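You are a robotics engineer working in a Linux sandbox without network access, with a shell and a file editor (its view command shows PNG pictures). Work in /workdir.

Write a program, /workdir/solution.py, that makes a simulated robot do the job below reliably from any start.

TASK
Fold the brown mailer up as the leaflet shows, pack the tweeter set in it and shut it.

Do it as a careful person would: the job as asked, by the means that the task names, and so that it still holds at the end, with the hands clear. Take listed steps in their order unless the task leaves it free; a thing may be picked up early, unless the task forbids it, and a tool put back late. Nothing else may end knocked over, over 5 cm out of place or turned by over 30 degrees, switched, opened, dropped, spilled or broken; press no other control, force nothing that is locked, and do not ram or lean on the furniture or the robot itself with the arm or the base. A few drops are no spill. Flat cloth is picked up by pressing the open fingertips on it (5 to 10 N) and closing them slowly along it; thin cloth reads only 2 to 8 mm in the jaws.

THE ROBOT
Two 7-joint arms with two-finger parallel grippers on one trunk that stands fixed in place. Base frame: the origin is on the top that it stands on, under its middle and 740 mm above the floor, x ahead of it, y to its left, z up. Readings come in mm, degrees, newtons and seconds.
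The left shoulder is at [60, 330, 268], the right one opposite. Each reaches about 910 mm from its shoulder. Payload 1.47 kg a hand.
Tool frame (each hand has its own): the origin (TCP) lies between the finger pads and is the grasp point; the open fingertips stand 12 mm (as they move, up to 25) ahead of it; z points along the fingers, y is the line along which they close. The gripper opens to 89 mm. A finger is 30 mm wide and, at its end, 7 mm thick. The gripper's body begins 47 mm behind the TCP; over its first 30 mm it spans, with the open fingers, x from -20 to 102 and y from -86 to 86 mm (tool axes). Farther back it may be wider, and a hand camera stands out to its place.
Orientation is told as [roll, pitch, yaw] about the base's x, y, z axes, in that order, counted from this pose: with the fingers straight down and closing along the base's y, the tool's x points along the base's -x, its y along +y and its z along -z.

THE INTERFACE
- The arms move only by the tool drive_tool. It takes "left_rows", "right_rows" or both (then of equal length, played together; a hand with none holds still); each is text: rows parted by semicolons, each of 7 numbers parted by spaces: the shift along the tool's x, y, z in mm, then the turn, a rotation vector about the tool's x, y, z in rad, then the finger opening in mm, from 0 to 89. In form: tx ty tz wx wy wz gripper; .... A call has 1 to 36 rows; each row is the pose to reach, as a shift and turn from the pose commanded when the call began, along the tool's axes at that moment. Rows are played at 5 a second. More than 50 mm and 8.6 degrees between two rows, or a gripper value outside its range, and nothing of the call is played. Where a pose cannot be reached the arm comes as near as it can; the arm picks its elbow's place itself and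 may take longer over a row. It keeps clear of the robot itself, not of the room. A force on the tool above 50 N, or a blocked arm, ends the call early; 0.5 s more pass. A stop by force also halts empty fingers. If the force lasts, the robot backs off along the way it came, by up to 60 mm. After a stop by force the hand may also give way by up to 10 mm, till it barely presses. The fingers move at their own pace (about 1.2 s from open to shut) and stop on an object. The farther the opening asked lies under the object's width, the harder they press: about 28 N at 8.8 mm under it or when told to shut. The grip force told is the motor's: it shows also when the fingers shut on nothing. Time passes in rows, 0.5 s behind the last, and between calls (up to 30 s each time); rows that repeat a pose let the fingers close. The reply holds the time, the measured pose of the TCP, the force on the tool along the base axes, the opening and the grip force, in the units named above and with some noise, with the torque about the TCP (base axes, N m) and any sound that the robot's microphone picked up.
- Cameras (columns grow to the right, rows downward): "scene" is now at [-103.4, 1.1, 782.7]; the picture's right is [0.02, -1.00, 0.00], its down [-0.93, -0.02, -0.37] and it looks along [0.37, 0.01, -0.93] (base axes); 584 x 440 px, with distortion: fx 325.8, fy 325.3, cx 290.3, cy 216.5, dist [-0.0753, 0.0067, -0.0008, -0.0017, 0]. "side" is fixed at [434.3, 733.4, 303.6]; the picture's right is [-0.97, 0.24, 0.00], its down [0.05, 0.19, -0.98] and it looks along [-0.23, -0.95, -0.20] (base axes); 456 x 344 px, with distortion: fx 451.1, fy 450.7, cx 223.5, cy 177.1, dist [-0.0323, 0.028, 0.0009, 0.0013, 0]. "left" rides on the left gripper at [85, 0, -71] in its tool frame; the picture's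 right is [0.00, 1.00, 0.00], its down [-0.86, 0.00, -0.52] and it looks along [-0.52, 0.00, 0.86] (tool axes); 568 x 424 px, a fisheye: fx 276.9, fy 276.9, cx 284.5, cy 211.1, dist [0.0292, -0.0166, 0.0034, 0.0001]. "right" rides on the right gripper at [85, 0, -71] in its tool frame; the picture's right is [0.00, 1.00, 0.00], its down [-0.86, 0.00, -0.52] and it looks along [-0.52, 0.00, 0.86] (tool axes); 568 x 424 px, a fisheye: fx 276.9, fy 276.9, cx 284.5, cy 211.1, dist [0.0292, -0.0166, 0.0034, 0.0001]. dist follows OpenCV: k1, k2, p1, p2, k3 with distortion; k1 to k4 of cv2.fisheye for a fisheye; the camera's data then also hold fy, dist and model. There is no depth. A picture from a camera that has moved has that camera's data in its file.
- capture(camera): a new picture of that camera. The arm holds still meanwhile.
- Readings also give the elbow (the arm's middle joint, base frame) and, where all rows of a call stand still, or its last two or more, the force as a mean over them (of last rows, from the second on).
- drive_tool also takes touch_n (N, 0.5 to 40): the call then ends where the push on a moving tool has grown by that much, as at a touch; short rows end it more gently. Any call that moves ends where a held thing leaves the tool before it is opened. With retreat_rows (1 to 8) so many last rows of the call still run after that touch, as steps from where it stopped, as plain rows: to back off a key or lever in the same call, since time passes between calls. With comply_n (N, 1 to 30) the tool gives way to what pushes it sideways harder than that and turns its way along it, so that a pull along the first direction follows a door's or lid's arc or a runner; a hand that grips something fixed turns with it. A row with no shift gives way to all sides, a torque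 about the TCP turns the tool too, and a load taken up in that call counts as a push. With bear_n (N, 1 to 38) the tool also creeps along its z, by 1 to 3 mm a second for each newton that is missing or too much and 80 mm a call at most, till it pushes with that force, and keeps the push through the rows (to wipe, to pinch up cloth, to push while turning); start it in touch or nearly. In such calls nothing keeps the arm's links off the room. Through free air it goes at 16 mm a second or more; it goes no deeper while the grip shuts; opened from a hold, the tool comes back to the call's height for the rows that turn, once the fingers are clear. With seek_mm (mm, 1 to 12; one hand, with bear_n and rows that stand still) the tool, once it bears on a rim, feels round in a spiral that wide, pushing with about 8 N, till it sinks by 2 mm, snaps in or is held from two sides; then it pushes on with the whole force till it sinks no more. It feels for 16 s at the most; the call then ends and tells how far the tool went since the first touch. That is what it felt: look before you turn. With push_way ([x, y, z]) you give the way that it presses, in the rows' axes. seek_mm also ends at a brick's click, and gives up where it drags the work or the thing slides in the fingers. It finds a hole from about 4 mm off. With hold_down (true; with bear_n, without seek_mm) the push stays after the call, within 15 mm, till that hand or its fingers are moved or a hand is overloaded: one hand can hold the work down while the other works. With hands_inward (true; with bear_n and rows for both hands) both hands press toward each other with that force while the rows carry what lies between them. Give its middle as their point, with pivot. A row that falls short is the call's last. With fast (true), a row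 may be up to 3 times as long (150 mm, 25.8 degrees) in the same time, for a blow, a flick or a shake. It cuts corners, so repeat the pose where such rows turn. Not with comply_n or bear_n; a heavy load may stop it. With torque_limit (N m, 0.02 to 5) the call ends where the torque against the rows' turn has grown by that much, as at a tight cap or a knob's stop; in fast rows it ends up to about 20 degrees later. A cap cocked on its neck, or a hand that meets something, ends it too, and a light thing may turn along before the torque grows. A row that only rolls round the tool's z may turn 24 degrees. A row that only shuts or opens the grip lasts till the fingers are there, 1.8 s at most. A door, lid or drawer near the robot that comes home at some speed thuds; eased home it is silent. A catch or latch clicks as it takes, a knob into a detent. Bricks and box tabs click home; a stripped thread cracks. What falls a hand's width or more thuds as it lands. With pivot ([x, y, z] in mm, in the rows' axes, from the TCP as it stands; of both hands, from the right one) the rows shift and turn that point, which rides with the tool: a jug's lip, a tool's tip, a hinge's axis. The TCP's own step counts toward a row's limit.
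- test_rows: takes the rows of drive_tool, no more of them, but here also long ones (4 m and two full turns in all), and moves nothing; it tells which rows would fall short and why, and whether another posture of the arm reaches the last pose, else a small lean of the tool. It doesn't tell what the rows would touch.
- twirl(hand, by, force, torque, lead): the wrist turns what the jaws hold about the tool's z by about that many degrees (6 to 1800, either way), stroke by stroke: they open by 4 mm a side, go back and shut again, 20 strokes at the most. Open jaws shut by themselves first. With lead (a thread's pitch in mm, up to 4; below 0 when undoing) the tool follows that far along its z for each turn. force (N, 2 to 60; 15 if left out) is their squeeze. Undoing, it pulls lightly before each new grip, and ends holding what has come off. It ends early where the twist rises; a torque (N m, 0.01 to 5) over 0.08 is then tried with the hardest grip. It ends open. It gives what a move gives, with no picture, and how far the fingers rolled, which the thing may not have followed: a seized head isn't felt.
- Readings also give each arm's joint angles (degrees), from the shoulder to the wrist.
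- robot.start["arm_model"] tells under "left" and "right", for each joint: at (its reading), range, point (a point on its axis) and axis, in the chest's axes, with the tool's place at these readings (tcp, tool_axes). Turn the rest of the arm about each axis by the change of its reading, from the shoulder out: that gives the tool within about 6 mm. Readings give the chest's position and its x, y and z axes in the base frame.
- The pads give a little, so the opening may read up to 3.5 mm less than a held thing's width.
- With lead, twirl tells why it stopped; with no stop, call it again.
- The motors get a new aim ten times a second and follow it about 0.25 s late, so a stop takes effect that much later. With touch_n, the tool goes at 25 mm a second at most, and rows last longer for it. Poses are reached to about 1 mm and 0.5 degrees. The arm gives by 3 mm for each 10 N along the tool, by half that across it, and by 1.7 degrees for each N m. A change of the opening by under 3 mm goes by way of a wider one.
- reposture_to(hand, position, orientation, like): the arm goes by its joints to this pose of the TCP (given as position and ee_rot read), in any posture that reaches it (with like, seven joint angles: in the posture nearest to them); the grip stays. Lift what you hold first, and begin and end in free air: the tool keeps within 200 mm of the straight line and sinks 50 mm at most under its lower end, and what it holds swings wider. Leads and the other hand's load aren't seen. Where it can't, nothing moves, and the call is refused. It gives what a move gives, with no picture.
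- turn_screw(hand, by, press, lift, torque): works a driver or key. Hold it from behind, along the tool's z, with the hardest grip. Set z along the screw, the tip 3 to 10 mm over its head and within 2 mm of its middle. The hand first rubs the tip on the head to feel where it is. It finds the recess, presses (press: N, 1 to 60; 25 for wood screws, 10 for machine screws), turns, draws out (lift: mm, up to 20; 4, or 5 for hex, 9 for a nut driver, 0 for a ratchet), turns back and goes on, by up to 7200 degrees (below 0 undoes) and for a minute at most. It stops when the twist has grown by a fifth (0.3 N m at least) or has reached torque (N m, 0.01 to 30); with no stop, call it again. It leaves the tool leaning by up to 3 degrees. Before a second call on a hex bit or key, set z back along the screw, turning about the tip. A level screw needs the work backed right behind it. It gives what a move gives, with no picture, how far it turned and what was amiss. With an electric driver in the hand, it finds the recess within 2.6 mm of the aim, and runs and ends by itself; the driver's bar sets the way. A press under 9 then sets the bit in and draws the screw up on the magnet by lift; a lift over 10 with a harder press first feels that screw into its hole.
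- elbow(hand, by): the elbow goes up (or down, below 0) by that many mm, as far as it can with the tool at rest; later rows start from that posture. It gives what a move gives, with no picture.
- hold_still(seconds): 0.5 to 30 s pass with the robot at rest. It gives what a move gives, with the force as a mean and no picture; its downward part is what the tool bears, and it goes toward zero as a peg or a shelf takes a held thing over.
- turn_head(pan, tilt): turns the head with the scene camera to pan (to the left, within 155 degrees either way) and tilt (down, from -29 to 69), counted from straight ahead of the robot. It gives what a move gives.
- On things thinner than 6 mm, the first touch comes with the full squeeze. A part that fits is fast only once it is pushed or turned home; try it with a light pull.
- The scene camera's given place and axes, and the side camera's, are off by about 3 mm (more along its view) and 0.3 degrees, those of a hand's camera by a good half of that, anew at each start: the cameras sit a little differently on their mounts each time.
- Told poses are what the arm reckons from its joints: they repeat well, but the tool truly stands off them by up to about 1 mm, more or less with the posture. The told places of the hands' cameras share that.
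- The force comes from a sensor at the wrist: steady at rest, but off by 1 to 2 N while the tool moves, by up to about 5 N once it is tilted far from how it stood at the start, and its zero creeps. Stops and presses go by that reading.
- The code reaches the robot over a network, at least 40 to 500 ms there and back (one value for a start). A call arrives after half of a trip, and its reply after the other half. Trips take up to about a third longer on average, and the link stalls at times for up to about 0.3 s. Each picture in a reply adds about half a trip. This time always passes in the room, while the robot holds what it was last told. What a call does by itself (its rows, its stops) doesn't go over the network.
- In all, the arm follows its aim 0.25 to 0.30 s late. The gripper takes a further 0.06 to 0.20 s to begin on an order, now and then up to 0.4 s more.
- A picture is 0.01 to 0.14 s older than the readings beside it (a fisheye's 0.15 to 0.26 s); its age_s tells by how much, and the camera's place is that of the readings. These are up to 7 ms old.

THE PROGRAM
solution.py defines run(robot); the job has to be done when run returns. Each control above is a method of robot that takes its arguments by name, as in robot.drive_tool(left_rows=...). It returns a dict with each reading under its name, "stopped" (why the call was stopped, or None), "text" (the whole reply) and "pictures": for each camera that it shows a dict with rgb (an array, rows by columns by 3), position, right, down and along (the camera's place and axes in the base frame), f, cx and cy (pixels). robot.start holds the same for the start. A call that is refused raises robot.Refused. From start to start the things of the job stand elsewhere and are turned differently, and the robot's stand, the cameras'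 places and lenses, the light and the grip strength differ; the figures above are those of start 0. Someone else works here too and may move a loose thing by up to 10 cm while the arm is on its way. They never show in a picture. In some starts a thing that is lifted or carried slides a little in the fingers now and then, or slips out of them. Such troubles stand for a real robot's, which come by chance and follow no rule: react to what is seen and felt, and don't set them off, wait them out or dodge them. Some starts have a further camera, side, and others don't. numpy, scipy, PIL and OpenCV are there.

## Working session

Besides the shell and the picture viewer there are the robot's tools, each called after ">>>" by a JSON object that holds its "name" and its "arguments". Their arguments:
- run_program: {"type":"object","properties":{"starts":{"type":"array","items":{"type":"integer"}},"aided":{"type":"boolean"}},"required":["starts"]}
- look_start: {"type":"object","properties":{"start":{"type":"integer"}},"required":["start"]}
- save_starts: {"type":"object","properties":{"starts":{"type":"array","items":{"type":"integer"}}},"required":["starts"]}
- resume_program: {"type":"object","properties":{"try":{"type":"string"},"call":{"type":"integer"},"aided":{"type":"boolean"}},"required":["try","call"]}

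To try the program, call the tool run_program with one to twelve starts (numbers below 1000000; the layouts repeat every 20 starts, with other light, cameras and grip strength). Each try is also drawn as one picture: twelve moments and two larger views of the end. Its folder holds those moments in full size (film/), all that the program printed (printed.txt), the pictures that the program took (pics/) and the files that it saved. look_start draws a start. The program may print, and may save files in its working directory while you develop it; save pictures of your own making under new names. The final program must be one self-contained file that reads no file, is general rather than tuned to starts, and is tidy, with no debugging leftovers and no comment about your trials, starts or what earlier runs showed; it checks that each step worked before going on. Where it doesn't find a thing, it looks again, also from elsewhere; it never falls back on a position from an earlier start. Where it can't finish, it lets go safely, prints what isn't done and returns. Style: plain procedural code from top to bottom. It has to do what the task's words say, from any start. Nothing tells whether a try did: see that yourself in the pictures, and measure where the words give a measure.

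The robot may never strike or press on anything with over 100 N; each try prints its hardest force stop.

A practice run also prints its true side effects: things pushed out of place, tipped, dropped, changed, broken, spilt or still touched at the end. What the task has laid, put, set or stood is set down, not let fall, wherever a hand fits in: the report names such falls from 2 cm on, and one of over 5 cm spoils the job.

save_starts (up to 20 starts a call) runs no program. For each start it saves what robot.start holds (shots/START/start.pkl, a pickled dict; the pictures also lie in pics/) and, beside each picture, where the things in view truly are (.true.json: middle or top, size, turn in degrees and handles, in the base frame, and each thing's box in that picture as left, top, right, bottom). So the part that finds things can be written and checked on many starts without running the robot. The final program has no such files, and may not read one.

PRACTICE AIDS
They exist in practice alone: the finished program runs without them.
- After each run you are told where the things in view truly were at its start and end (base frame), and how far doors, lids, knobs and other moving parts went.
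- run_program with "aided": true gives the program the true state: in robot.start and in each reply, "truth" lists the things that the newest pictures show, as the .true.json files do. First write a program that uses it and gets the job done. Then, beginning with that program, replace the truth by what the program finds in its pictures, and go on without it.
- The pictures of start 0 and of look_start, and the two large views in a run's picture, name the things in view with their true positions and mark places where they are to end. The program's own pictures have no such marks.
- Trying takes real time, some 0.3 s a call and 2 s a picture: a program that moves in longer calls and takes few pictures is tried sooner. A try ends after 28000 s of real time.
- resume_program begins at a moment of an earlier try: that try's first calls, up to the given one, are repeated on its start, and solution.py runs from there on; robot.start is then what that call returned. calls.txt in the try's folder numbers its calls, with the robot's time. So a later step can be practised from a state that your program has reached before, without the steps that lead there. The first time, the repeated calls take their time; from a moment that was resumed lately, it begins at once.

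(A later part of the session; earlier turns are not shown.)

```bash
cd /workdir && cat dev/p3.py
```

```text
# ---------------------------------------------------------------- setting the things out

def lookout(hand):
    """The pose from which a hand's camera sees its own half of the table."""
    return np.array([300.0, 240 * SIDE[hand], 300]), upright((1, 0), (12, 0)), 89


def survey():
    """Find the blank and the tweeter set, and map the table; further views follow where one is missing."""
    for hand in sorted(HANDS, key=lambda hand: -aim(hand)[0][1] * SIDE[hand]):
        reposture(hand, lookout(hand), [3, -30, 16, 135, 10, 85, 10])
    drive({hand: [lookout(hand)] * 2 for hand in HANDS})
    views = [capture(hand) for hand in HANDS]
    withdraw()
    for y, camera in ((0, None), (130, (0.5, -1)), (300, (-0.6, 1))):
        for hand in HANDS if camera else ():
            travel(hand, (np.array([320.0, y * SIDE[hand], 300]), upright((camera[0], camera[1] * SIDE[hand])), 89))
        views += [capture(hand) for hand in HANDS]
        ROOM["tweeter"] = find_tweeter(views)
        if ROOM["tweeter"] is not None and find_blank(views) > 0.5:
            note_table(views)
            withdraw()
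            return
    raise Unfinished("finding the mailer and the tweeter set")


def elbow_room(hand, pose, frames, balls):
    """How much room a hand has, in a pose that rides in each of many frames; below 0 it doesn't fit."""
    position, tool, _ = pose
    centres = position + np.vstack([balls[:, :3], [0, 0, -247], [100, 0, -247]]) @ tool.T
    x, y = in_frames(centres, frames)
    outward = np.stack([x[..., -2] - 60, y[..., -2] - 330 * SIDE[hand]])
    camera = np.stack([x[..., -1] - x[..., -2], y[..., -1] - y[..., -2]])
    distance = np.linalg.norm(outward, axis=0)
    roll = np.degrees(np.arccos(np.clip((outward * camera).sum(0) / distance / np.linalg.norm(camera, axis=0), -1, 1)))
    room = np.minimum(distance - 215, 155 - roll)
    for post_x, post_y, radius, height in POSTS:
        low = np.flatnonzero(centres[:-2, 2] - balls[:, 3] < height)
        room = np.minimum(room, (np.hypot(x[..., low] - post_x, y[..., low] - post_y) - balls[low, 3]).min(-1) - radius - 8)
    return room


def tweeter_grasp(hand, start, routes):
    """The most comfortable hold that takes the tweeter set from start along one of the routes: (point, tool, route)."""
    options = []
    for route, camera, lean, offset in itertools.product(routes, (1, -1), (0, 12, -12, 24, -24, 34, -34), (0, 20, -20)):
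        point, tool = np.array([offset, 0, 9 + 15 * abs(sin(lean))]), upright((camera, 0), (lean, 0))
        room = elbow_room(hand, at(point, tool, 57, frame=(0, 0, 0)), np.array([start, *route]), OPEN_HAND).min()
        options.append((min(room, 10) * 3 - abs(lean) / 3 - abs(offset) / 2 - abs(wrap(route[-1][2] - start[2])) / 60,
                        point, tool, route))
    return max(options, key=lambda option: option[0])[1:]


def holding_pose(point, tool, frame, height, opening=35):
    return at(point + height * UP, tool, 57, frame=frame)[:2] + (opening,)


def spot_tweeter(hand, height=30):
    """Look for the tweeter set under a hand."""
    last = ROOM["tweeter"]
    seen = find_tweeter([capture(hand)], last[:2], 130, height)
    if seen is None:
        raise Mishap("the tweeter set is out of sight")
    seen[2] = last[2] + wrap(2 * (seen[2] - last[2])) / 2
    ROOM["tweeter"] = seen
    return np.linalg.norm(seen - last)


def take_tweeter(hand, routes):
    """Grip the tweeter set after a last look from just above it, and lift it a little. Gives (point, tool, route)."""
    for _ in range(4):
        point, tool, route = tweeter_grasp(hand, ROOM["tweeter"], routes)
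        hover = holding_pose(point, tool, ROOM["tweeter"], 75, 82)
        travel(hand, hover, TRAVEL_Z if np.linalg.norm(hover[0] - aim(hand)[0]) > 130 else hover[0][2])
        if spot_tweeter(hand) < 10:
            break
    if go(hand, *[holding_pose(point, tool, ROOM["tweeter"], height, 82) for height in (55, 0)], mm=5, touch_n=6):
        raise Mishap("the fingers came down on the tweeter set")
    grip(hand, 35)
    shift(hand, 10 * UP, mm=5, loaded=True)
    if not carrying(hand):
        raise Mishap("the fingers missed the tweeter set")
    return point, tool, route


def set_down(hand, point, tool, frame, opening):
    """Lower the held tweeter set till it stands, and let go. Tells whether it got down."""
    ROOM["tweeter"] = np.array(frame)
    floor = holding_pose(point, tool, frame, -4)
    go(hand, floor, mm=4, touch_n=4, loaded=True)
    if aim(hand)[0][2] > floor[0][2] + 24:
        return False
    grip(hand, opening)
    shift(hand, 75 * UP, mm=20)
    return True


def parking_place(hand):
    """A place for the tweeter set on a hand's side, clear of the work and of other things."""
    outline = np.array(list(itertools.product(range(-50, 51, 25), (-25, 0, 25))))
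    places = np.array([(x, y * SIDE[hand], 0.0) for y in (345, 375, 405) for x in (240, 225, 210)])
    x, y = in_frames(outline, places)
    beside_tweeter = np.hypot(x - ROOM["tweeter"][0], y - ROOM["tweeter"][1]) < 110
    return places[np.argmax((map_at("table", x, y) | beside_tweeter & (x < ROOM["far edge"])).mean(1))]


def park_tweeter():
    """Move the tweeter set out of the way, just above the table."""
    hand = ROOM["packer"]
    spot = parking_place(hand)
    point, tool, (goal,) = take_tweeter(hand, [[spot], [spot + [0, 0, 180]]])
    go(hand, *flight(hand, aim(hand), holding_pose(point, tool, goal, 10)), mm=20, deg=6, loaded=True)
    set_down(hand, point, tool, goal, 85)
    spot_tweeter(hand)


def tweeter_parked():
    x, y, yaw = ROOM["tweeter"]
    return y * SIDE[ROOM["packer"]] - 68 * abs(sin(yaw)) > 322 and 190 < x < 270


def check_tweeter():
    """Find the tweeter set again, near its last place or else anywhere."""
    withdraw()
    views = []
    for _ in range(2):
        views += [capture(hand) for hand in HANDS]
        for centre, size in ((ROOM["tweeter"][:2], 130), ((160, 0), 460)):
            seen = find_tweeter(views, centre, size)
            if seen is not None:
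                ROOM["tweeter"] = seen
                withdraw()
                return
        for hand in HANDS:
            travel(hand, lookout(hand))
    raise Unfinished("finding the tweeter set again")


# Corners of the blank's outline, as (point, the way out, the turns that the hand can take there, its opening).
# Shut fingers sit in an inside corner, open ones astride an outside corner; two opposite seats cage the blank.
SEATS = {(name, s): (np.array([x * s, y]), np.array([dx * s, dy]), turns, opening)
         for s in (1, -1) for name, x, y, dx, dy, turns, opening in (
             ("ear", 126.5, -93, 0.511, -0.859, (0,), 49.5),
             ("front", 151.3, -59.8, 0.707, -0.707, (0, 30, -30), 0),
             ("back", 151.3, 59.8, 0.707, 0.707, (0, 30, -30), 0),
             ("notch", 100, 110, 0.937, 0.35, (0,), 0),
             ("flap", 85.3, 218.8, 0.834, 0.552, (0, 30, -30), 0))}
CAGES = [((a, s), (b, -s)) for s in (1, -1) for pair in (
    *itertools.product(("ear", "front"), ("back", "notch", "flap")), ("notch", "flap")) for a, b in (pair, pair[::-1])]


def seat_pose(seat, stance, gap, height, frame):
    """The pose with the fingers' narrow side gap away from a seat."""
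    point, out, _, opening = SEATS[seat]
    camera, lean, turn = stance
    way = rot("z", turn)[:2, :2] @ -out
    return at(np.array([*(point + out * gap), height]), upright(way * camera, way * lean), opening,
              (15 * camera, 0, 0), frame)


def best_cage(starts, ends, banned):
    """For each straight move of the blank, the comfort of its best cage, and that cage's (seat, stance) for each hand."""
    frames = starts[:, None] + (ends - starts)[:, None] * np.linspace(0, 1, 7)[:, None]
    comfort, cages = np.full(len(frames), -np.inf), [None] * len(frames)
    for seats in CAGES:
        x, y = in_frames(np.array([SEATS[seat][0] + 20 * SEATS[seat][1] for seat in seats]), frames)
        apart = (y[..., 0] - y[..., 1] > 60).all(1)
        free = ~map_at("taken", x, y).any((1, 2)) & ~((np.diff(x, axis=1) < -2) & (x[:, :-1] > ROOM["far edge"])).any((1, 2))
        if seats in banned or not (apart & free).any():
            continue
        holds, eases, balls = [], [], []
        for hand, seat in zip(HANDS, seats):
            stances = list(itertools.product((1, -1), (4, 15, 27), SEATS[seat][2]))
            poses = [seat_pose(seat, stance, 4, 1, (0, 0, 0)) for stance in stances]
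            room = np.array([elbow_room(hand, pose, frames, OPEN_HAND if pose[2] else SHUT_HAND).min(1) for pose in poses])
            holds.append([(seat, stance) for stance in stances])
            eases.append(np.where(room > 0, np.minimum(room, 20), -np.inf) - [[a / 4 + abs(b) / 10] for _, a, b in stances])
            balls.append(np.array([position + SHUT_HAND[:, :3] @ tool.T for position, tool, _ in poses]))
        gaps = np.linalg.norm(balls[0][:, None, :, None] - balls[1][None, :, None], axis=-1) - SHUT_HAND[:, 3:] - SHUT_HAND[:, 3]
        score = np.where((gaps.min((2, 3)) > 45)[..., None] & apart & free, eases[0][:, None] + eases[1], -np.inf)
        for index in np.flatnonzero(score.max((0, 1)) > comfort):
            left, right = np.unravel_index(score[..., index].argmax(), score.shape[:2])
            comfort[index], cages[index] = score[left, right, index], (holds[0][left], holds[1][right])
    outline = np.vstack([points[::4] for points, _ in RIMS.values()])
    swept = map_at("taken", *in_frames(outline, frames)).sum(2)
    return comfort - 4 * np.maximum(0, swept.max(1) - swept[:, 0]), cages


def plan_cage(banned):
    """The next move of the blank toward its station, straight there or by way of a stop: (cage, end)."""
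    start = place()
    way = FLAT_STATION - start
    stops = np.array([start + way * [u, u, v] + [dx, dy, 0] for u in (1, 0.6, 0.2) for v in (1, 0.8, 0.6, 0.45, 0.3, 0)
                      for dx in (0, 45, -45, -100) for dy in (0, 55, -55, 110)])
    middle, _ = in_frames(np.array([[0, 55]]), stops)
    stops = stops[middle[:, 0] < max(ROOM["far edge"] - 70, FLAT_STATION[0] + 1)]
    first, cages = best_cage(np.array([start] * len(stops)), stops, banned)
    second, _ = best_cage(stops, np.array([FLAT_STATION] * len(stops)), ())
    left = np.linalg.norm((stops - FLAT_STATION) * [1, 1, 4], axis=1)
    merit = first + np.where(left < 1, 60, np.maximum(second - left / 20, -100 - left / 2))
    if not np.isfinite(merit.max()):
        raise Unfinished("no two corners of the blank are within reach")
    return cages[merit.argmax()], stops[merit.argmax()]


def within_reach(ways):
    text = BOT["robot"].test_rows(**{hand + "_rows": rows_text(hand, way) for hand, way in ways.items()})["text"]
    return "short by" not in text


def slide_blank():
    """Cage the flat blank between two fingers, one of each hand, and slide it toward its station."""
    banned = []
    while True:
        cage, end = plan_cage(banned)
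        start, heights = place(), dict.fromkeys(HANDS, 0.0)

        def poses(*steps):
            return {hand: [seat_pose(*hold, gap, heights[hand] + height, start + (end - start) * share)
                           for gap, height, share in steps] for hand, hold in zip(HANDS, cage)}

        for hand, (pose,) in poses((16, 45, 0)).items():
            travel(hand, pose, 190)
        if within_reach(poses((16, 1, 0), *[(0, 1, share) for share in np.linspace(0, 1, 8)])):
            break
        banned.append(tuple(seat for seat, _ in cage))
        withdraw()
    drive(poses((16, 8, 0), (16, 8, 0)), mm=20)
    for hand, (below,) in poses((16, -1.5, 0)).items():
        heights[hand] = aim(hand)[0][2] - below[0][2] - 1.5 if go(hand, below, mm=1.5, touch_n=2) else 0
        if heights[hand] > 2:
            raise Mishap("a finger came down on the blank")
    lift = 1.2
    drive(poses((16, lift, 0), (0, lift, 0)), mm=3)
    count = int(np.linalg.norm((end - start) * [1, 1, 3]) / 45) + 1
    for share in np.arange(count) / count:
        way = poses(*[(0, lift, share + part / count) for part in (0.33, 0.67, 1)])
        while drive(way, mm=5, touch_n=9):
            lift += 0.4
            way = poses((0, lift, share + 1 / count))
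            if lift > 2.5:
                raise Mishap("the fingers caught on the table")
    drive(poses((6, lift + 3, 1), (10, 60, 1)), mm=20)
    check_blank()


def check_blank():
    withdraw()
    views = [capture(hand) for hand in HANDS]
    if find_blank(views) < 0.5:
        survey()
    note_table(views)
    return views


def calibrate():
    """Work out how the hand cameras sit on their mounts, from views of the flat blank from several sides."""
    for _ in range(3):
        views = check_blank()
        for hand in HANDS:
            for x, y, camera in ((275, 30 * SIDE[hand] - 40, (1, 0)), (215, 40 * SIDE[hand] - 40, (-1, 0))):
                travel(hand, (np.array([x, y, 280.0]), upright(camera), 89))
                views.append(capture(hand))
            rest(hand)
        start = {**MODEL, **{key: 0.0 for key in MODEL if key[0] == "mount"}}
        spread = {key: 2.5 if key[2] < 3 else 0.25 for key in MODEL if key[0] == "mount"}
        if refine(views, {**spread, "x": 10, "y": 10, "yaw": 4}, start) > 0.8:
            return
        MODEL.update(start)
```

```bash
cd /workdir && cat dev/p4.py dev/p9.py
```

```text
# ---------------------------------------------------------------- holding and moving the mailer

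def worker(s):
    """The hand that works on a side of the mailer at the side stations."""
    return "right" if s > 0 else "left"


def hold_down(hand, point, tool, newtons, opening=0):
    """Press a panel on the table, without pushing it sideways, and look where that left the mailer."""
    withdraw()
    come_in(hand, at([*point, 14], tool, opening), 45 * UP)
    zero = force(hand)
    if not go(hand, at([*point, -3], tool, opening), mm=2, touch_n=3):
        raise Mishap("there was nothing under the fingers")
    bear(hand, newtons, 8)
    for _ in range(3):
        sideways = (force(hand) - zero) * [1, 1, 0]
        if np.linalg.norm(sideways) < 1.2:
            break
        bear(hand, newtons, 4, 0.6 * sideways)
    look()
    if np.linalg.norm(fingertips(hand)[:2] - point) > 12:
        raise Mishap("the mailer isn't where it was")


def hold_base(s):
    """Bring a side of the mailer within reach of its worker, and press the base down with the other hand."""
    hand = OTHER[worker(s)]
    if BOT["holder"] != hand or not stands_at(SIDE_STATION[s], 22, 9):
        bring_to(SIDE_STATION[s])
        hold_down(hand, (-58 * s, -11), upright((-s, 0), (-10 * s, 0)), 28, 32)


def pinch(hand):
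    grip(hand, 0)
    if not 1.5 < width(hand) < 6:
        raise Mishap("the %s hand's fingers missed the card" % hand)


def front_pose(hand, opening, frame=None):
    s = -SIDE[hand]
    return pinch_at(on_panel("front", 45 * s, -85), upright((s, 0), (8 * s, 0)), opening, frame)


def pinch_front(hand):
    withdraw()
    come_in(hand, front_pose(hand, 34), 42 * UP)
    pinch(hand)


def hold_front(hand):
    """Keep the box still by its front wall."""
    if BOT["holder"] != hand or width(hand) > 6:
        pinch_front(hand)
        bear(hand, 8)
        look()


def bring_to(station):
    """Slide the mailer to a station by its front wall."""
    if stands_at(station):
        return
    pinch_front("right")
    frames = np.linspace(place(), station, 10)[1:]
    try:
        go("right", *[moved(front_pose("right", 0, frame), 0.5 * UP) for frame in frames], mm=15, deg=4, loaded=True)
    finally:
        reached = [np.linalg.norm(front_pose("right", 0, frame)[0] - aim("right")[0]) for frame in frames]
        MODEL.update(zip(PLACE, frames[np.argmin(reached)]))
    withdraw()


# ---------------------------------------------------------------- the front and back walls

def touch_table(hand, edge, way, tool):
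    """Set the fingers' narrow side down just off an edge, a hair above the table. Gives the force at rest."""
    outside = edge - 8 * way
    come_in(hand, side_at(outside + 7 * UP, tool, way[:2]), 20 * UP)
    zero = force(hand)
    go(hand, side_at(outside - 1.5 * UP, tool, way[:2]), mm=1, touch_n=2)
    position, tool, _ = aim(hand)
    if fingertips(hand)[2] > 2.3 + np.abs(tool[2, :2]) @ [15, 7]:
        raise Mishap("the fingers came down on the card")
    shift(hand, 0.3 * UP)
    return zero


def press_edge(hand, way, newtons, zero):
    """Go ahead till the fingers push on an edge with about this force."""
    shift(hand, 15 * way, mm=1, touch_n=3)
    for _ in range(6):
        push = (zero - force(hand)) @ way
        if push > 0.85 * newtons:
            return
        go(hand, *[moved(aim(hand), way * min(5, (newtons - push) / 2.8))] * 2)
    raise Mishap("the fingers found no edge to push on")


def fold_edge(hand, hinge, edge, way, length, tools, top, dwell):
    """Fold a flat panel over to top degrees by its free edge, which friction alone lifts off the table."""
    edge, way = np.array([*edge, 0.0]), np.array([*way, 0.0])
    crease = edge + length * way + 1.5 * UP

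    def push(angle):
        if angle < 90:
            ahead, height = np.interp(angle, [20, 60], [3, 0.5]) - length * cos(angle), length * sin(angle) - 10
        else:
            ahead, height = 0.5 * sin(angle) - (length - 10) * cos(angle), (length - 10) * sin(angle) - 1.5 * cos(angle)
        return side_at(crease + ahead * way + height * UP, blend(*tools, np.interp(angle, [50, 100], [0, 1])), way[:2])

    if MODEL[hinge] < 15:
        zero = touch_table(hand, edge, way, tools[0])
        low = aim(hand)
        press_edge(hand, way, 18, zero)
        go(hand, *[moved(aim(hand), length * ((1 - cos(a)) * way + sin(a) * UP)) for a in (8, 16, 24, 30)])
        go(hand, moved(low, 15 * UP), low)
        press_edge(hand, way, 9, zero)
    else:
        come_in(hand, moved(push(max(MODEL[hinge], 20)), -12 * way), 25 * UP)
    go(hand, *[push(a) for a in (20, 26, 33, 40, *range(50, top, 10), top, top) if a > MODEL[hinge]])
    if dwell:
        wait(dwell)
    back = top / 2 - 15
    go(hand, *[push(a) for a in np.arange(top, back, -12)], push(back), moved(push(back), 10 * (UP - way)))


def fold_front():
    hold_down("left", (42, 40), upright((1, 0), (0, 25)), 30)
    tools = upright((0, -1), (10, 0)), upright((0, -1), (15, -10))
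    fold_edge("right", "front", (42, -109.7), (0, 1), 53.2, tools, 158, 9)
    withdraw()


def raise_flap():
    """Stand the tuck flap up, as a handle for the lid."""
    bring_to(FLAT_STATION)
    hold_down("right", (10, 150), upright((1, 0), (0, -22)), 30)
    tools = upright((0, 1), (12, 0)), upright((0, 1), (15, 5))
    fold_edge("left", "flap", (10, 265), (0, -1), 45.8, tools, 120, 0)
    withdraw()


def raise_back():
    """Swing the lid over by the tuck flap, so that the back wall stays about two thirds up."""
    def pose(angle, slope, opening=0, depth=20):
        radius = np.interp(angle, [90, 114], [162.7, 161])
        along = np.array([0, cos(slope), sin(slope)])
        point = np.array([0, 56.5 + radius * cos(angle), 1.5 + radius * sin(angle)]) + depth * along
        return pinch_at(point, axes(-along, [-1, 0, 0]), opening)

    def swing(angles):
        go("left", *[pose(a, np.interp(a, [0, 105, 150], [70, 80, 105])) for a in angles if a > start])

    bring_to(FLAT_STATION)
    hold_down("right", (78, -15), upright((0, -1), (35, -5)), 25)
    start = MODEL["back"] + 0.67 * MODEL["lid"]
    slope = np.clip(MODEL["back"] + MODEL["lid"] + MODEL["flap"] + 5, 62, 105)
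    come_in("left", pose(start, slope, 44), 45 * np.array([0, cos(slope), sin(slope)]))
    pinch("left")
    swing(range(5, 106, 5))
    BOT["holder"] = None
    go("right", moved(aim("right"), 25 * UP), mm=10)
    shift("right", [110, -90, 110])
    swing(range(110, 151, 4))
    go("left", *[pose(a, np.interp(a, [82, 148], [82, 105])) for a in range(148, 81, -6)])
    grip("left", 40)
    go("left", pose(82, 82, 40, 90))
    withdraw()


def press_back(s):
    """Lay the lid forward and press the back wall far over, so that it springs back to upright."""
    hand, tool = OTHER[worker(s)], upright((-s, 0), (-8 * s, 5))

    def lead(y, z):
        return at([30 * s, y + 7, z + 1], tool)

    def behind(angle, distance):
        wall, lid = min(distance, 53), max(distance - 53, 0)
        return lead(56.5 + wall * cos(angle) + lid * cos(angle + 5) + 1.5 * sin(angle),
                    1.5 + wall * sin(angle) + lid * sin(angle + 5) - 1.5 * cos(angle))

    bring_to(SIDE_STATION[s])
    hold_down(worker(s), (170 * s, 0), upright((s, 0), (10 * s, 0)), 25, 70)
    _, y, z = on_panel("flap", 0, 265)
    come_in(hand, lead(y + 14, z - 35), 45 * UP)
    go(hand, behind(85, 165), *[behind(*spot) for spot in (
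        (95, 148), (110, 145), (118, 125), (125, 100), (130, 70), (134, 52), (138, 46), (145, 44), (152, 42),
        (160, 41), (160, 41))], mm=12)
    wait(9)
    go(hand, *[behind(*spot) for spot in ((150, 43), (136, 48), (125, 100), (110, 145), (95, 148), (80, 148))],
       lead(100, 160), lead(100, 245), mm=15)
    withdraw()


# ---------------------------------------------------------------- the ears and the side walls

def ear_pose(s, end, angle, back=0):
    """The shut fingers behind an ear of the back wall (end 1) or of the front wall (end -1), under the lid's wing."""
    if end > 0:
        radius = np.interp(angle, [30, 90], [46, 36])
        tool = upright((-s * np.interp(angle, [30, 90], [0, 0.35]), -1),
                       (s * np.interp(angle, [30, 60, 160], [36, 31, 33]), np.interp(angle, [30, 70, 130], [8, 0, -10])))
    else:
        radius, back = 35, back + np.interp(angle, [30, 90], [4, 0])
        tool = upright((0, -1), (s * np.interp(angle, [60, 150], [0, 10]), np.interp(angle, [0, 90], [8, 3])))
    along = np.array([s * cos(angle), -end * sin(angle), 0])
    inward = np.array([-s * sin(angle), -end * cos(angle), 0])
    thickness = np.abs(inward @ tool[:, :2]) @ [15, 7]
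    return at([95 * s, 58.5 * end, 13] + along * radius - inward * (1.5 + back + thickness), tool)


def fold_ear(s, end):
    hand, start, top = worker(s), *((-18, 156) if end > 0 else (-38, 150))
    hold_base(s)
    come_in(hand, ear_pose(s, end, start, 10), (25 * s, 15, 45) if end > 0 else (0, -5, 45))
    go(hand, *[ear_pose(s, end, a) for a in (start, *range(0, 136, 15), top)])
    wait(8)
    pushing = force(hand)
    go(hand, *[ear_pose(s, end, a) for a in (135, 120, 105, 90, 75)])
    go(hand, at([140 * s, 0, 75], upright((0, -1), (15 * s, 0))) if end > 0 else moved(aim(hand), (5 * s, 0, 60)))
    if np.linalg.norm((pushing - force(hand))[:2]) < 0.9:
        raise Mishap("the fingers felt no ear")


def right_walls(s):
    """Push the front and back walls upright, so that their ears lie in the side wall's fold."""
    hand, front, back = worker(s), upright((0, -1), (5 * s, 5)), upright((0, -1), (10 * s, 0))
    travel(hand, side_at([60 * s, -88, 35], front, (0, 1)))
    go(hand, *[side_at([60 * s, y, z], front, (0, 1)) for y, z in ((-58, 35), (-58, 35), (-80, 35))], mm=10)
    behind = on_panel("flap", 0, 265)[1] + 30
    go(hand, side_at([60 * s, -80, 100], front, (0, 1)), *[side_at([x * s, y, z], back, (0, -1)) for x, y, z in (
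        (160, -40, 215), (160, behind, 215), (60, behind, 160))])
    go(hand, *[side_at([60 * s, y, 160], back, (0, -1)) for y in (46, 46, behind)], mm=15)
    go(hand, *[side_at([160 * s, y, 215], back, (0, -1)) for y in (behind, 0)])


def lift_side(s):
    """Lift the three side panels by their free edge and lay the inner wall over the ears."""
    hand, way = worker(s), np.array([-s, 0, 0.0])

    def lift(start, angles, newtons):
        origin, more = aim(hand), 0
        for angle in angles:
            length = 110 - more - np.interp(angle - start, [0, 14], [0, 1.8])
            go(hand, moved(origin, way * (110 * cos(start) - length * cos(angle))
                           + UP * (length * sin(angle) - 110 * sin(start))), mm=4)
            push = (force(hand) - zero) @ (UP * sin(angle) - way * cos(angle))
            more += np.clip((newtons - push) / 4, -1, 1)

    def lead(x, z, turn=1):
        tool = upright((-s * cos(90 * turn), -sin(90 * turn)), (0, 8 * (1 - turn)))
        return at([s * (x + np.abs(tool[0, :2]) @ [15, 7]), -12 * turn, z], tool)

    zero = touch_table(hand, np.array([208.5 * s, 0, 0]), way, upright((-s, 0), (0, 8)))
    low = aim(hand)
    press_edge(hand, way, 11, zero)
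    lift(0, (5, 11, 17, 24), 10)
    go(hand, moved(low, 30 * UP), moved(low, 0.3 * UP))
    press_edge(hand, way, 3.5, zero)
    lift(6, (12, 20, 32, 48, 66), 2.5)
    go(hand, *[lead(*spot) for spot in (
        (128, 88, 0.33), (114, 88, 0.67), (100, 86), (85, 84), (72, 76), (64, 66), (62, 60))], mm=12)
    go(hand, *[straddle(s, 69, 69 + gap, 60, gap / 3) for gap in range(5, 51, 5)], straddle(s, 75, 112, 60, 16))


def straddle(s, inner, outer, height, lean=0):
    """The fingers astride a side wall, with their pads at two distances from the mailer's middle."""
    opening = (outer - inner) / cos(lean)
    return at([s * (inner + outer) / 2, -12, height - opening / 2 * sin(lean)], upright((0, -1), (lean * s, 0)), opening)


def roll_side(s):
    """Roll a side wall over the ears and squeeze it till its tabs click into the base."""
    hand = worker(s)
    hold_base(s)
    rolling = [(82, 106, 58, 16), (85, 103, 55, 16), (85, 103, 51, 16), (85, 103, 44, 13), (82, 103, 34, 8),
               (76, 104, 22, 0), (72, 106, 10, 0)]
    if MODEL["outer", s] < 25:
        right_walls(s)
        look()
        lift_side(s)
    elif MODEL["outer", s] < 75:
        come_in(hand, straddle(s, 105, 155, 80, 35), 30 * UP)
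        go(hand, straddle(s, 56, 106, 76, 35), straddle(s, 64, 106, 60, 16), mm=5)
    else:
        rolling = rolling[-1:]
        come_in(hand, straddle(s, 60, 112, 20), 50 * UP)
    for spots in (rolling, [(78, 106, 13), (84, 106, 16), (88, 106, 19), (92, 106, 22), (96, 106, 25)],
                  [(95, 99, 26)], [(95, 99, 20)], [(95, 99, 16)]):
        go(hand, *[straddle(s, *spot) for spot in spots + spots[-1:]], mm=3)
        ROOM["latched", s] = clicked()
        if clicked() or force(hand)[2] > 30:
            break
    grip(hand, 30)
    shift(hand, 60 * UP, mm=20)


# ---------------------------------------------------------------- the lid, and what goes under it

def wing_pose(s, x, y, opening, z=120):
    """The hand leaning out beside the lid, with the lower corner of its rear finger's pad at (x, y) from the lid."""
    return at([s * (x + 15 * cos(55)), 57.5 + y + opening / 2, z - 15 * sin(55)], upright((s, 0), (s * 55, 0)), opening)


def fold_wing(s):
    """Push a wing forward, then squeeze it against the lid so that it springs back to square."""
    hand = worker(s)
    hold_front(OTHER[hand])
    tilt = on_panel("lid", 0, 165)[1] - 57.5
    forward = [wing_pose(s, 87 + r * cos(a) + 1.5 * sin(a),
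                         7 + 1.5 * cos(a) - r * sin(a) - np.interp(a, [0, 20, 60, 90], [0, 7, 5, 0]), 0,
                         np.interp(a, [30, 90], [110, 120]))
               for a, r in ((-20, 38), (0, 38), (15, 38), (30, 38), (45, 37), (60, 35), (75, 33), (90, 31))]
    squeeze = [wing_pose(s, *spot) for spot in ((89, -24, 48), (78, -20, 38), (68, -15, 28), (62, -5, 10))]
    come_in(hand, moved(forward[0], (0, max(tilt, 0), 0)), (35 * s, 8, 0))
    go(hand, *forward, *[wing_pose(s, 89, -24, opening) for opening in range(6, 48, 6)], *squeeze, squeeze[-1], mm=6)
    wait(5)
    go(hand, *squeeze[-2::-1], wing_pose(s, 150, -24, 48, 125), mm=10)


def along_lid(lid, flap, distance, hinge):
    """A point on the tuck flap, and the flap's direction. lid counts forward from upright; hinge is the lid's y."""
    along = np.array([0, -sin(lid + flap), cos(lid + flap)])
    return np.array([0, hinge - 110 * sin(lid), 54.3 + 110 * cos(lid)]) + distance * along, along


def fold_tuck(s):
    """Fold the tuck flap forward, and the lid back out of the way."""
    hand = worker(s)

    def pose(lid, flap, opening=0, distance=26):
        point, along = along_lid(lid, flap, distance, 57.5)
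        return pinch_at(point + [45 * s, 0, 0], axes(-along, [-s, 0, 0]), opening)

    hold_front(OTHER[hand])
    lid, flap = MODEL["back"] + MODEL["lid"] - 90, MODEL["flap"]
    come_in(hand, pose(lid, flap, 56), 35 * along_lid(lid, flap, 0, 0)[1])
    pinch(hand)
    go(hand, *[pose(*spot) for spot in ((-10, 10), (-20, 20), (-30, 32), (-40, 44), (-48, 56), (-55, 68), (-60, 80),
                                        (-60, 92), (-60, 115)) if spot[1] > flap], mm=15, deg=6)
    wait(6)
    go(hand, *[pose(*spot) for spot in ((-52, 92), (-44, 80), (-34, 68), (-25, 60))], mm=15, deg=6)
    grip(hand, 44)
    go(hand, pose(-25, 60, 44, 86))
    withdraw()


def pack_tweeter(s):
    """Carry the tweeter set low to the box's side, lift it over the wall and set it on the base."""
    hand = worker(s)
    bring_to(SIDE_STATION[s])
    withdraw()
    routes = [[np.array([*(place()[:2] + world_way([x * s, y, 0])[:2]), MODEL["yaw"] + turn])
               for x, y in ((190, -25), (0, -25), (0, -2))] for turn in (0, 180)]
    point, tool, (beside, over, goal) = take_tweeter(hand, routes)
    ROOM["tweeter"] = beside
    go(hand, *flight(hand, aim(hand), holding_pose(point, tool, beside, 10)), mm=20, deg=6, loaded=True)
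    way = [holding_pose(point, tool, frame, height) for frame, height in ((beside, 72), (over, 72), (goal, 66))]
    go(hand, *way, mm=25, loaded=True)
    if not set_down(hand, point, tool, goal, 68):
        go(hand, *way[::-1], mm=25, loaded=True)
        set_down(hand, point, tool, beside, 85)
        raise Mishap("the tweeter set caught on its way into the box")
    shift(hand, (0, -25, 45))
    spot_tweeter(hand, 33)


def tweeter_packed():
    x, y, _ = local_point([*ROOM["tweeter"][:2], 0])
    skew = abs(sin(ROOM["tweeter"][2] - MODEL["yaw"]))
    return abs(x) < 22 and -13 + 60 * skew < y < 27 - 60 * skew


def flap_pose(s, lid, flap, up=0):
    """The fingers' narrow side on the outside of the tuck flap."""
    tool = upright((0, -1), (10 * s, np.interp(lid + flap, [100, 130, 185], [0, -8, -16])))
    distance, beyond = (46, 22) if lid + flap < 90 else (np.interp(lid, [0, 45, 72], [24, 32, 25]), 0)
    point, along = along_lid(lid, flap, distance, np.interp(lid, [10, 50], [62, 60]))
    return side_at(point + 1.5 * np.array([0, along[2], -along[1]]) + [5 * s, beyond, up], tool, (0, 1))


def lid_pose(s, lid, distance, clear=0):
    """The fingers' narrow side on the outside of the lid."""
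    point = [5 * s, 60 - distance * sin(lid), 54.3 + distance * cos(lid)] + (1.5 + clear) * np.array([0, cos(lid), sin(lid)])
    return side_at(point, upright((0, 1), (10 * s, np.interp(lid, [10, 50, 85], [20, 14, 0]))), (0, -1))


def shut_lid(s):
    """One hand keeps the tuck flap bent and leads it in behind the front wall, while the other lowers the lid."""
    pusher, guide = worker(s), worker(-s)
    bring_to(SIDE_STATION[s])
    withdraw()
    lid = MODEL["back"] + MODEL["lid"] - 90
    travel(guide, flap_pose(-s, lid, MODEL["flap"], 20))
    go(guide, *[flap_pose(-s, *spot) for spot in ((lid, MODEL["flap"]), (-32, 75), (-36, 90), (-38, 102), (-28, 102),
                                                  (-18, 102), (-8, 102), (2, 102), (8, 102))], mm=8)
    travel(pusher, lid_pose(s, 8, 78, 25))
    go(pusher, lid_pose(s, 8, 78))
    spots = ((14, 102), (20, 103), (28, 104), (36, 106), (44, 109), (52, 114), (58, 117), (64, 118), (68, 118), (72, 118))
    for part in (spots[:6], spots[6:]):
        if drive({guide: [flap_pose(-s, *spot) for spot in part],
                  pusher: [lid_pose(s, lid + np.interp(lid, [20, 50], [0, 3]), np.interp(lid, [8, 20, 48, 72], [78, 70, 38, 40]))
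                           for lid, _ in part]}, mm=4, touch_n=16):
            raise Mishap("the lid caught on its way down")
    go(pusher, lid_pose(s, 82, 40), mm=3)
    shift(guide, (0, -15, 10), mm=8)
    shift(guide, (-150 * s, 0, 100))
    go(pusher, *[lid_pose(s, lid, 40) for lid in (88, 94, 97)], mm=2)
    wait(8)
    shift(pusher, 30 * UP, mm=3)
    withdraw()


# ---------------------------------------------------------------- the job

def step(what, action, done, outcome=None, check=look, tries=3):
    """Do a step till a look at its result shows it done. outcome: the angles that it should leave the hinges at."""
    for _ in range(tries):
        if done():
            return
        try:
            action()
            if outcome:
                look(outcome)
        except (Mishap, BOT["robot"].Refused) as trouble:
            print("%s: %s; trying again" % (what, trouble))
            withdraw()
            check()
    if not done():
        raise Unfinished(what)


def begin(robot):
    BOT.update(robot=robot, reading=robot.start, holder=None)
    BOT["aim"] = {hand: (*measured(hand), min(89, max(0, width(hand)))) for hand in HANDS}
    MODEL.update({key: 0.0 for key in PLACE + HINGES})
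    MODEL.update({("mount", hand, index): 0.0 for hand in HANDS for index in range(6)})
    ROOM.update({name: np.zeros(table_grid(10).shape[:2], bool) for name in ("table", "free", "seen")})


def set_out():
    survey()
    ROOM["packer"] = "left" if ROOM["tweeter"][1] > MODEL["y"] else "right"
    step("moving the tweeter set aside", park_tweeter, tweeter_parked, check=check_tweeter, tries=4)
    check_blank()
    step("bringing the blank within reach", slide_blank, lambda: stands_at(FLAT_STATION), check=check_blank, tries=8)
    calibrate()


def fold_up(last):
    """The leaflet's steps in their order. last is the side that is rolled last."""
    step("folding the front wall up", fold_front, lambda: MODEL["front"] > 78,
         {"front": 87, ("front ear", 1): -28, ("front ear", -1): -28})
    step("raising the tuck flap", raise_flap, lambda: MODEL["flap"] > 45, {"flap": 61})
    step("raising the back wall", raise_back, lambda: MODEL["back"] > 55, {"back": 66, "lid": 4, "flap": 2})
    step("setting the back wall upright", lambda: press_back(last), lambda: MODEL["back"] > 80,
         {"back": 88, "lid": 3, "flap": 5, ("back ear", 1): -14, ("back ear", -1): -14})
    for s, (ear, end) in itertools.product((last, -last), (("back ear", 1), ("front ear", -1))):
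        step("folding a %s in" % ear, lambda: fold_ear(s, end), lambda: MODEL[ear, s] > 65, {(ear, s): 85})
    for s in (-last, last):
        step("rolling a side wall", lambda: roll_side(s), lambda: ROOM.get(("latched", s)) and MODEL["outer", s] > 80,
             {("outer", s): 89.5, ("top", s): 80.5, ("inner", s): 98.5, ("back ear", s): 90, ("front ear", s): 90})
    for s in (last, -last):
        step("folding a wing in", lambda: fold_wing(s), lambda: MODEL["wing", s] > 80, {("wing", s): 95})
    step("folding the tuck flap", lambda: fold_tuck(-last), lambda: MODEL["flap"] > 45, {"flap": 59, "lid": -22, "back": 83})


def run(robot):
    begin(robot)
    try:
        set_out()
        side = -SIDE[ROOM["packer"]]
        fold_up(side)
        step("packing the tweeter set", lambda: pack_tweeter(side), tweeter_packed, check=check_tweeter, tries=4)
        step("shutting the lid", lambda: shut_lid(side), lambda: MODEL["back"] + MODEL["lid"] > 172,
             {"lid": 93, "back": 87, "flap": 86})
        print("The tweeter set is packed and the mailer is shut.")
    except (Unfinished, Mishap, robot.Refused) as trouble:
        print("Not done: %s, and what follows it." % trouble)
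        withdraw()
```

```bash
cd /workdir && cat dev/shim.py dev/assist.py dev/mk dev/rs dev/tr; ls runs | tail -5
```

```text
# ======== development shim ========
import pickle, time, traceback
np.set_printoptions(suppress=True, precision=1, linewidth=200)
_LOG = open("log.txt", "w"); _TR = open("trace.txt", "w")
_T = {}; _N = [0]; _VIEWS = {}
_NAMES = {"front": "front wall", "back": "back wall", "lid": "lid", "flap": "tuck flap"}
_SHORT = {"front": "FW", "back": "BW", "lid": "LID", "flap": "TF"}
for _s, _w in ((1, "right"), (-1, "left")):
    for _k, _n, _a in (("front ear", "front ear", "fe"), ("back ear", "back ear", "be"), ("outer", "outer wall", "o"), ("top", "wall top", "t"), ("inner", "inner wall", "i"), ("wing", "lid wing", "w")):
        _NAMES[_k, _s] = _w + " " + _n; _SHORT[_k, _s] = _w[0] + _a
def _log(*a):
    _LOG.write("#%d %.0f " % (_N[0], BOT.get("reading", {}).get("t", 0)) + " ".join(str(x) for x in a) + "\n"); _LOG.flush()
def _truth():
    m = _T.get("brown mailer"); o = {}
    if m: o.update(x=m["centre"][0], y=m["centre"][1], yaw=m["yaw"], tilt=m["tilt"])
    for k, n in _NAMES.items():
        if "brown mailer " + n in _T: o[k] = _T["brown mailer " + n]["now"]
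    return o
_last = {}
def _changes():
    t = _truth(); o = ""
    if "x" in t:
        m = (t["x"], t["y"], t["yaw"], t["tilt"])
        if _last.get("M") != m: o += " M=%g,%g,%g" % m[:3] + (" tilt%g" % m[3] if m[3] else ""); _last["M"] = m
    w = _T.get("tweeter set")
    if w:
        m = (*w["centre"], w["yaw"], w["tilt"])
        if _last.get("W") != m: o += " TW=%g,%g,%g,%g tilt%g" % m; _last["W"] = m
    for k in _NAMES:
        if k in t and abs(t[k] - _last.get(k, 0)) >= 1.5: o += " %s=%.0f" % (_SHORT[k], t[k]); _last[k] = t[k]
    return o
class _Proxy:
    def __init__(self, robot):
        self._r = robot; self.start = robot.start; self.Refused = robot.Refused; self._note(robot.start)
    def _note(self, r):
        for t in r.get("truth") or []: _T[t["name"]] = t
    def __getattr__(self, name):
        f = getattr(self._r, name)
        def call(**kw):
            _N[0] += 1
            r = f(**kw); self._note(r)
            import sys
            fr = sys._getframe(1); who = []
            while fr and len(who) < 2:
                n = fr.f_code.co_name
                if n not in ("drive", "go", "shift", "grip", "wrapped", "<listcomp>", "<lambda>", "step", "run", "_run", "wait"): who.append(n)
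                fr = fr.f_back
            o = "#%d %s %s" % (_N[0], r.get("t", ""), "<".join(who))
            if name == "test_rows": o += " " + r["text"][:300].replace("\n", " | ")
            if "left_position" in r and "yaw" in MODEL:
                old = BOT["reading"]; BOT["reading"] = r
                for h in HANDS:
                    if h + "_rows" in kw or kw.get("hand") == h or (name == "hold_still" and measured(h)[0][2] < 250):
                        o += " %s%s F%s g%.0f" % (h[0].upper(), fingertips(h), force(h), width(h))
                        if r["stopped"] and "as much as" not in r["stopped"] or name == "reposture_to": o += " q" + str(np.round(r[h + "_joint angles"]).astype(int))
                        if h == "right" and r["right_elbow"][1] < -490: o += " ELBOW%.0f" % r["right_elbow"][1]
                BOT["reading"] = old
                o += "".join(" !" + l[:150] for l in r["text"].split("\n") if l.startswith("heard") or "out of reach" in l)
                if r["stopped"]: o += " TOUCH" if "as much as was asked" in r["stopped"] else " STOP " + r["stopped"][:80]
            _TR.write(" ".join((o + " |" + _changes()).split()).replace("[ ", "[") + "\n"); _TR.flush()
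            return r
        return call
def _versus():
    t = _truth(); o = "model %s" % place()
    if "x" in t: o += " err %s" % np.array([MODEL["x"] - t["x"], MODEL["y"] - t["y"], wrap(MODEL["yaw"] - t["yaw"])])
    return o + "".join(" %s=%.0f/%s" % (_SHORT[k], MODEL[k], "%.0f" % t[k] if k in t else "?") for k in _NAMES if abs(MODEL[k]) > 2.5 and abs(MODEL[k] - t.get(k, 999)) > 2.5 or abs(MODEL[k] - t.get(k, MODEL[k])) > 4)
def _wrap(name, after):
    f = globals()[name]
    def wrapped(*a, **kw):
        before = dict(MODEL); t0 = time.process_time(); r = f(*a, **kw); after(r, a, kw, before, time.process_time() - t0); return r
    globals()[name] = wrapped
def _save_view(r, a, kw, before, dt):
    r["id"] = _N[0]
    with open("view_%04d.pkl" % _N[0], "wb") as f:
        pickle.dump(dict(picture={k: v for k, v in r.items() if k not in ("red", "brown", "table", "known", "behind", "vote")}, hand=a[0], other=measured(OTHER[a[0]]), model=before, truth=_truth(), tweeter=_T.get("tweeter set")), f)
_Q = []
_wrap("capture", _save_view)
_wrap("refine", lambda r, a, kw, b, dt: _Q.append(round(float(r), 2)))
def _seen(tag):
    def after(r, a, kw, b, dt):
        _log(tag, "q", _Q[:], "%.1fs" % dt, _versus()); _Q.clear()
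    return after
_wrap("find_blank", _seen("blank"))
_ASSIST = False
def _looked(r, a, kw, b, dt):
    with open("fit_%04d.pkl" % _N[0], "wb") as f: pickle.dump(dict(ids=[v["id"] for v in a[0]], outcome=a[1], before=b, after=dict(MODEL), truth=_truth()), f)
    _seen("fit" + "".join(v["hand"][0].upper() for v in a[0]))(r, a, kw, b, dt)
    t = _truth()
    if _ASSIST and "x" in t:
        if np.hypot(MODEL["x"] - t["x"], MODEL["y"] - t["y"]) > 4 or any(abs(MODEL[k] - t[k]) > 10 for k in _NAMES if k in t):
            _log("ASSIST"); MODEL.update({k: v for k, v in t.items() if k != "tilt"})
_wrap("fit", _looked)
_wrap("calibrate", lambda *x: (_seen("calib")(*x), _log(np.array([[MODEL["mount", h, i] * (1 if i < 3 else 10) for i in range(6)] for h in HANDS]).ravel())))
_S = []
_wrap("match_tweeter", lambda r, a, kw, b, dt: _S.append(round(float(r[0]), 2)))
def _tw(r, a, kw, b, dt):
    w = _T.get("tweeter set")
    _log("tweeter", _S[:], "%.1fs" % dt, r, "" if r is None or not w else "err %s" % np.array([r[0] - w["centre"][0], r[1] - w["centre"][1], wrap(2 * (r[2] - w["yaw"])) / 2])); _S.clear()
_wrap("find_tweeter", _tw)
_wrap("plan_cage", lambda r, a, kw, b, dt: _log("cage", r[0], "to", r[1], "%.1fs" % dt))
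_wrap("tweeter_grasp", lambda r, a, kw, b, dt: _log("grasp", r[0], r[1][:, 2], r[2]))
_print = print
def print(*a):
    _print(*a); _log("PRINT", *a)
_RESUME = None; _STEP = [0]
def _skipping(): return _RESUME is not None and _STEP[0] < _RESUME["step"]
def _restore():
    MODEL.update(_RESUME["MODEL"]); ROOM.update(_RESUME["ROOM"]); BOT.update(aim=dict(_RESUME["aim"]), holder=_RESUME["holder"]); _N[0] = _RESUME["n"]
def _skippable(name):
    f = globals()[name]
    def wrapped(*a, **kw):
        if _skipping(): _restore()
        else: return f(*a, **kw)
    globals()[name] = wrapped
for _n in ("survey", "check_blank", "calibrate"): _skippable(_n)
_step = step
def step(what, *a, **kw):
    _STEP[0] += 1
    if _skipping(): return _restore()
    with open("state_%02d.pkl" % _STEP[0], "wb") as f: pickle.dump(dict(step=_STEP[0], n=_N[0], MODEL=MODEL, ROOM=ROOM, aim=BOT["aim"], holder=BOT["holder"]), f)
    _log("== STEP", _STEP[0], what); _TR.write("#%d == STEP %d %s\n" % (_N[0], _STEP[0], what))
    return _step(what, *a, **kw)
_run = run
def run(robot):
    try: _run(_Proxy(robot)); _log("end")
    except Exception: _log(traceback.format_exc()[-900:]); _print(traceback.format_exc()[-300:])
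_ASSIST = True
#!/bin/sh
cd /workdir; cat dev/p[0-9].py > dev/main.py; cat dev/main.py dev/shim.py $1 > solution.py; python3 -m py_compile solution.py
#!/usr/bin/env python3
# dev/rs RUN STEP [extra.py]: build a solution.py that goes on from that step; prints the call number
import sys,pickle,base64,zlib,os
raw=open('/workdir/runs/%s/state_%02d.pkl'%(sys.argv[1],int(sys.argv[2])),'rb').read()
x='import base64,zlib\n_RESUME=pickle.loads(zlib.decompress(base64.b64decode(%r)))\n'%base64.b64encode(zlib.compress(raw))
x+=''.join(open(f).read() for f in sys.argv[3:])
open('/workdir/dev/xr.py','w').write(x); os.system('/workdir/dev/mk dev/xr.py'); print('call',pickle.loads(raw)['n'])
#!/bin/sh
# dev/tr RUN FROM TO [width]
awk -v a=$2 -v b=$3 '{n=substr($1,2)+0} n>=a&&n<=b' /workdir/runs/$1/trace.txt | cut -c1-${4:-230}
052_start19
052_start3
053_start3
054_start0
055_start3
```

>>> {"name": "run_program", "arguments": {"starts": [3], "aided": true}}

```text
start 3: the program ran to its end; ended at 577 s after 264 calls; force stops 3, the hardest at 73 N; side effects: none; picture: runs/056_start3/film.png
truly, at the start (base frame, mm): brown mailer middle [140.0, -47.0, 2.0], turned 106.0 degrees; tweeter set middle [186.0, 316.0, 19.0], turned -46.0 degrees; brown mailer inside top [136.0, -48.0, 3.0], turned 106.0 degrees; brown mailer left front ear middle [252.0, -139.0, 2.0], turned to -0.0 degrees (shut 90.0, open 0.0); brown mailer left inner wall middle [191.0, -223.0, 2.0], turned to 0.0 degrees (shut 90.0, open 0.0); brown mailer left wall top middle [183.0, -195.0, 2.0], turned to 0.0 degrees (shut 90.0, open 0.0); brown mailer left outer wall middle [175.0, -167.0, 2.0], turned to -0.0 degrees (shut 90.0, open 0.0); brown mailer right front ear middle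 [185.0, 91.0, 2.0], turned to -0.0 degrees (shut 90.0, open 0.0)
truly, at the end (base frame, mm): brown mailer middle [199.0, -239.0, 2.0], turned -22.0 degrees; tweeter set middle [240.0, 345.0, 19.0], turned 0.0 degrees; brown mailer inside top [200.0, -236.0, 3.0], turned -22.0 degrees; brown mailer front wall middle [178.0, -292.0, 28.0], turned to 89.7 degrees (shut 90.0, open 0.0); brown mailer right front ear middle [282.0, -346.0, 27.0], turned to -28.7 degrees (shut 90.0, open 0.0); brown mailer right outer wall middle [315.0, -286.0, 2.0], turned to 0.1 degrees (shut 90.0, open 0.0); brown mailer right wall top middle [343.0, -297.0, 2.0], turned to -1.1 degrees (shut 90.0, open 0.0); brown mailer back wall middle [226.0, -172.0, 23.0], turned to 52.6 degrees (shut 90.0, open 0.0); brown mailer right back ear middle [337.0, -217.0, 22.0], turned to 0.2 degrees (shut 90.0, open 0.0); brown mailer lid middle [244.0, -126.0, 88.0], turned to 0.5 degrees (shut 90.0, open 0.0); brown mailer right lid wing middle [343.0, -165.0, 88.0], turned to -1.0 degrees (shut 90.0, open 0.0); brown mailer right inner wall middle [370.0, -308.0, 1.0], turned to 0.0 degrees (shut 90.0, open 0.0); brown mailer left front ear middle [65.0, -258.0, 27.0], turned to -23.6 degrees (shut 90.0, open 0.0); brown mailer left outer wall middle [83.0, -193.0, 2.0], turned to 0.1 degrees (shut 90.0, open 0.0); brown mailer tuck flap middle [261.0, -82.0, 149.0], turned to -1.0 degrees (shut 90.0, open 0.0); brown mailer left back ear middle [114.0, -128.0, 22.0], turned to 0.2 degrees (shut 90.0, open 0.0)
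truly, parts that move: brown mailer left front ear turns from 90 (shut) to 0 (open) degrees: -0 at the start, -56 to 0.2 on the way, -23.6 at the end; brown mailer left inner wall turns from 90 (shut) to 0 (open) degrees: 0 at the start, 0 to 0.1 on the way, 0.1 at the end; brown mailer left wall top turns from 90 (shut) to 0 (open) degrees: 0 at the start, -0.1 to 0.1 on the way, -0.1 at the end; brown mailer left outer wall turns from 90 (shut) to 0 (open) degrees: -0 at the start, -0 to 0.3 on the way, 0.1 at the end; brown mailer right front ear turns from 90 (shut) to 0 (open) degrees: -0 at the start, -56 to 0.2 on the way, -28.7 at the end; brown mailer right inner wall turns from 90 (shut) to 0 (open) degrees: 0 at the start, 0 to 0.1 on the way, 0 at the end; brown mailer right wall top turns from 90 (shut) to 0 (open) degrees: 0 at the start, -1.6 to 0.4 on the way, -1.1 at the end; brown mailer right outer wall turns from 90 (shut) to 0 (open) degrees: -0 at the start, -1.3 to 0.5 on the way, 0.1 at the end
bringing the blank within reach: it found no way there; nothing moved; trying again
raising the tuck flap: the fingers found no edge to push on; trying again
raising the back wall: stopped in row 7 (left hand): the arm was blocked; trying again
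raising the back wall: stopped in row 2 (right hand): the arm was blocked (forearm on something outside); trying again
Not done: stopped in row 3 (right hand): the arm was blocked (forearm on something outside), and what follows it.
^^^^^^^^^^^^^^^^^^^^^^^^^^^^^^^^^^^^^^^
  File "solution.py", line 315, in go
    return drive({hand: poses}, **options)
  File "solution.py", line 308, in drive
    raise Mishap(stop.split(";")[0])
<run_path>.Mishap: stopped in row 2 (right hand): the arm was blocked (forearm on something outside)
```

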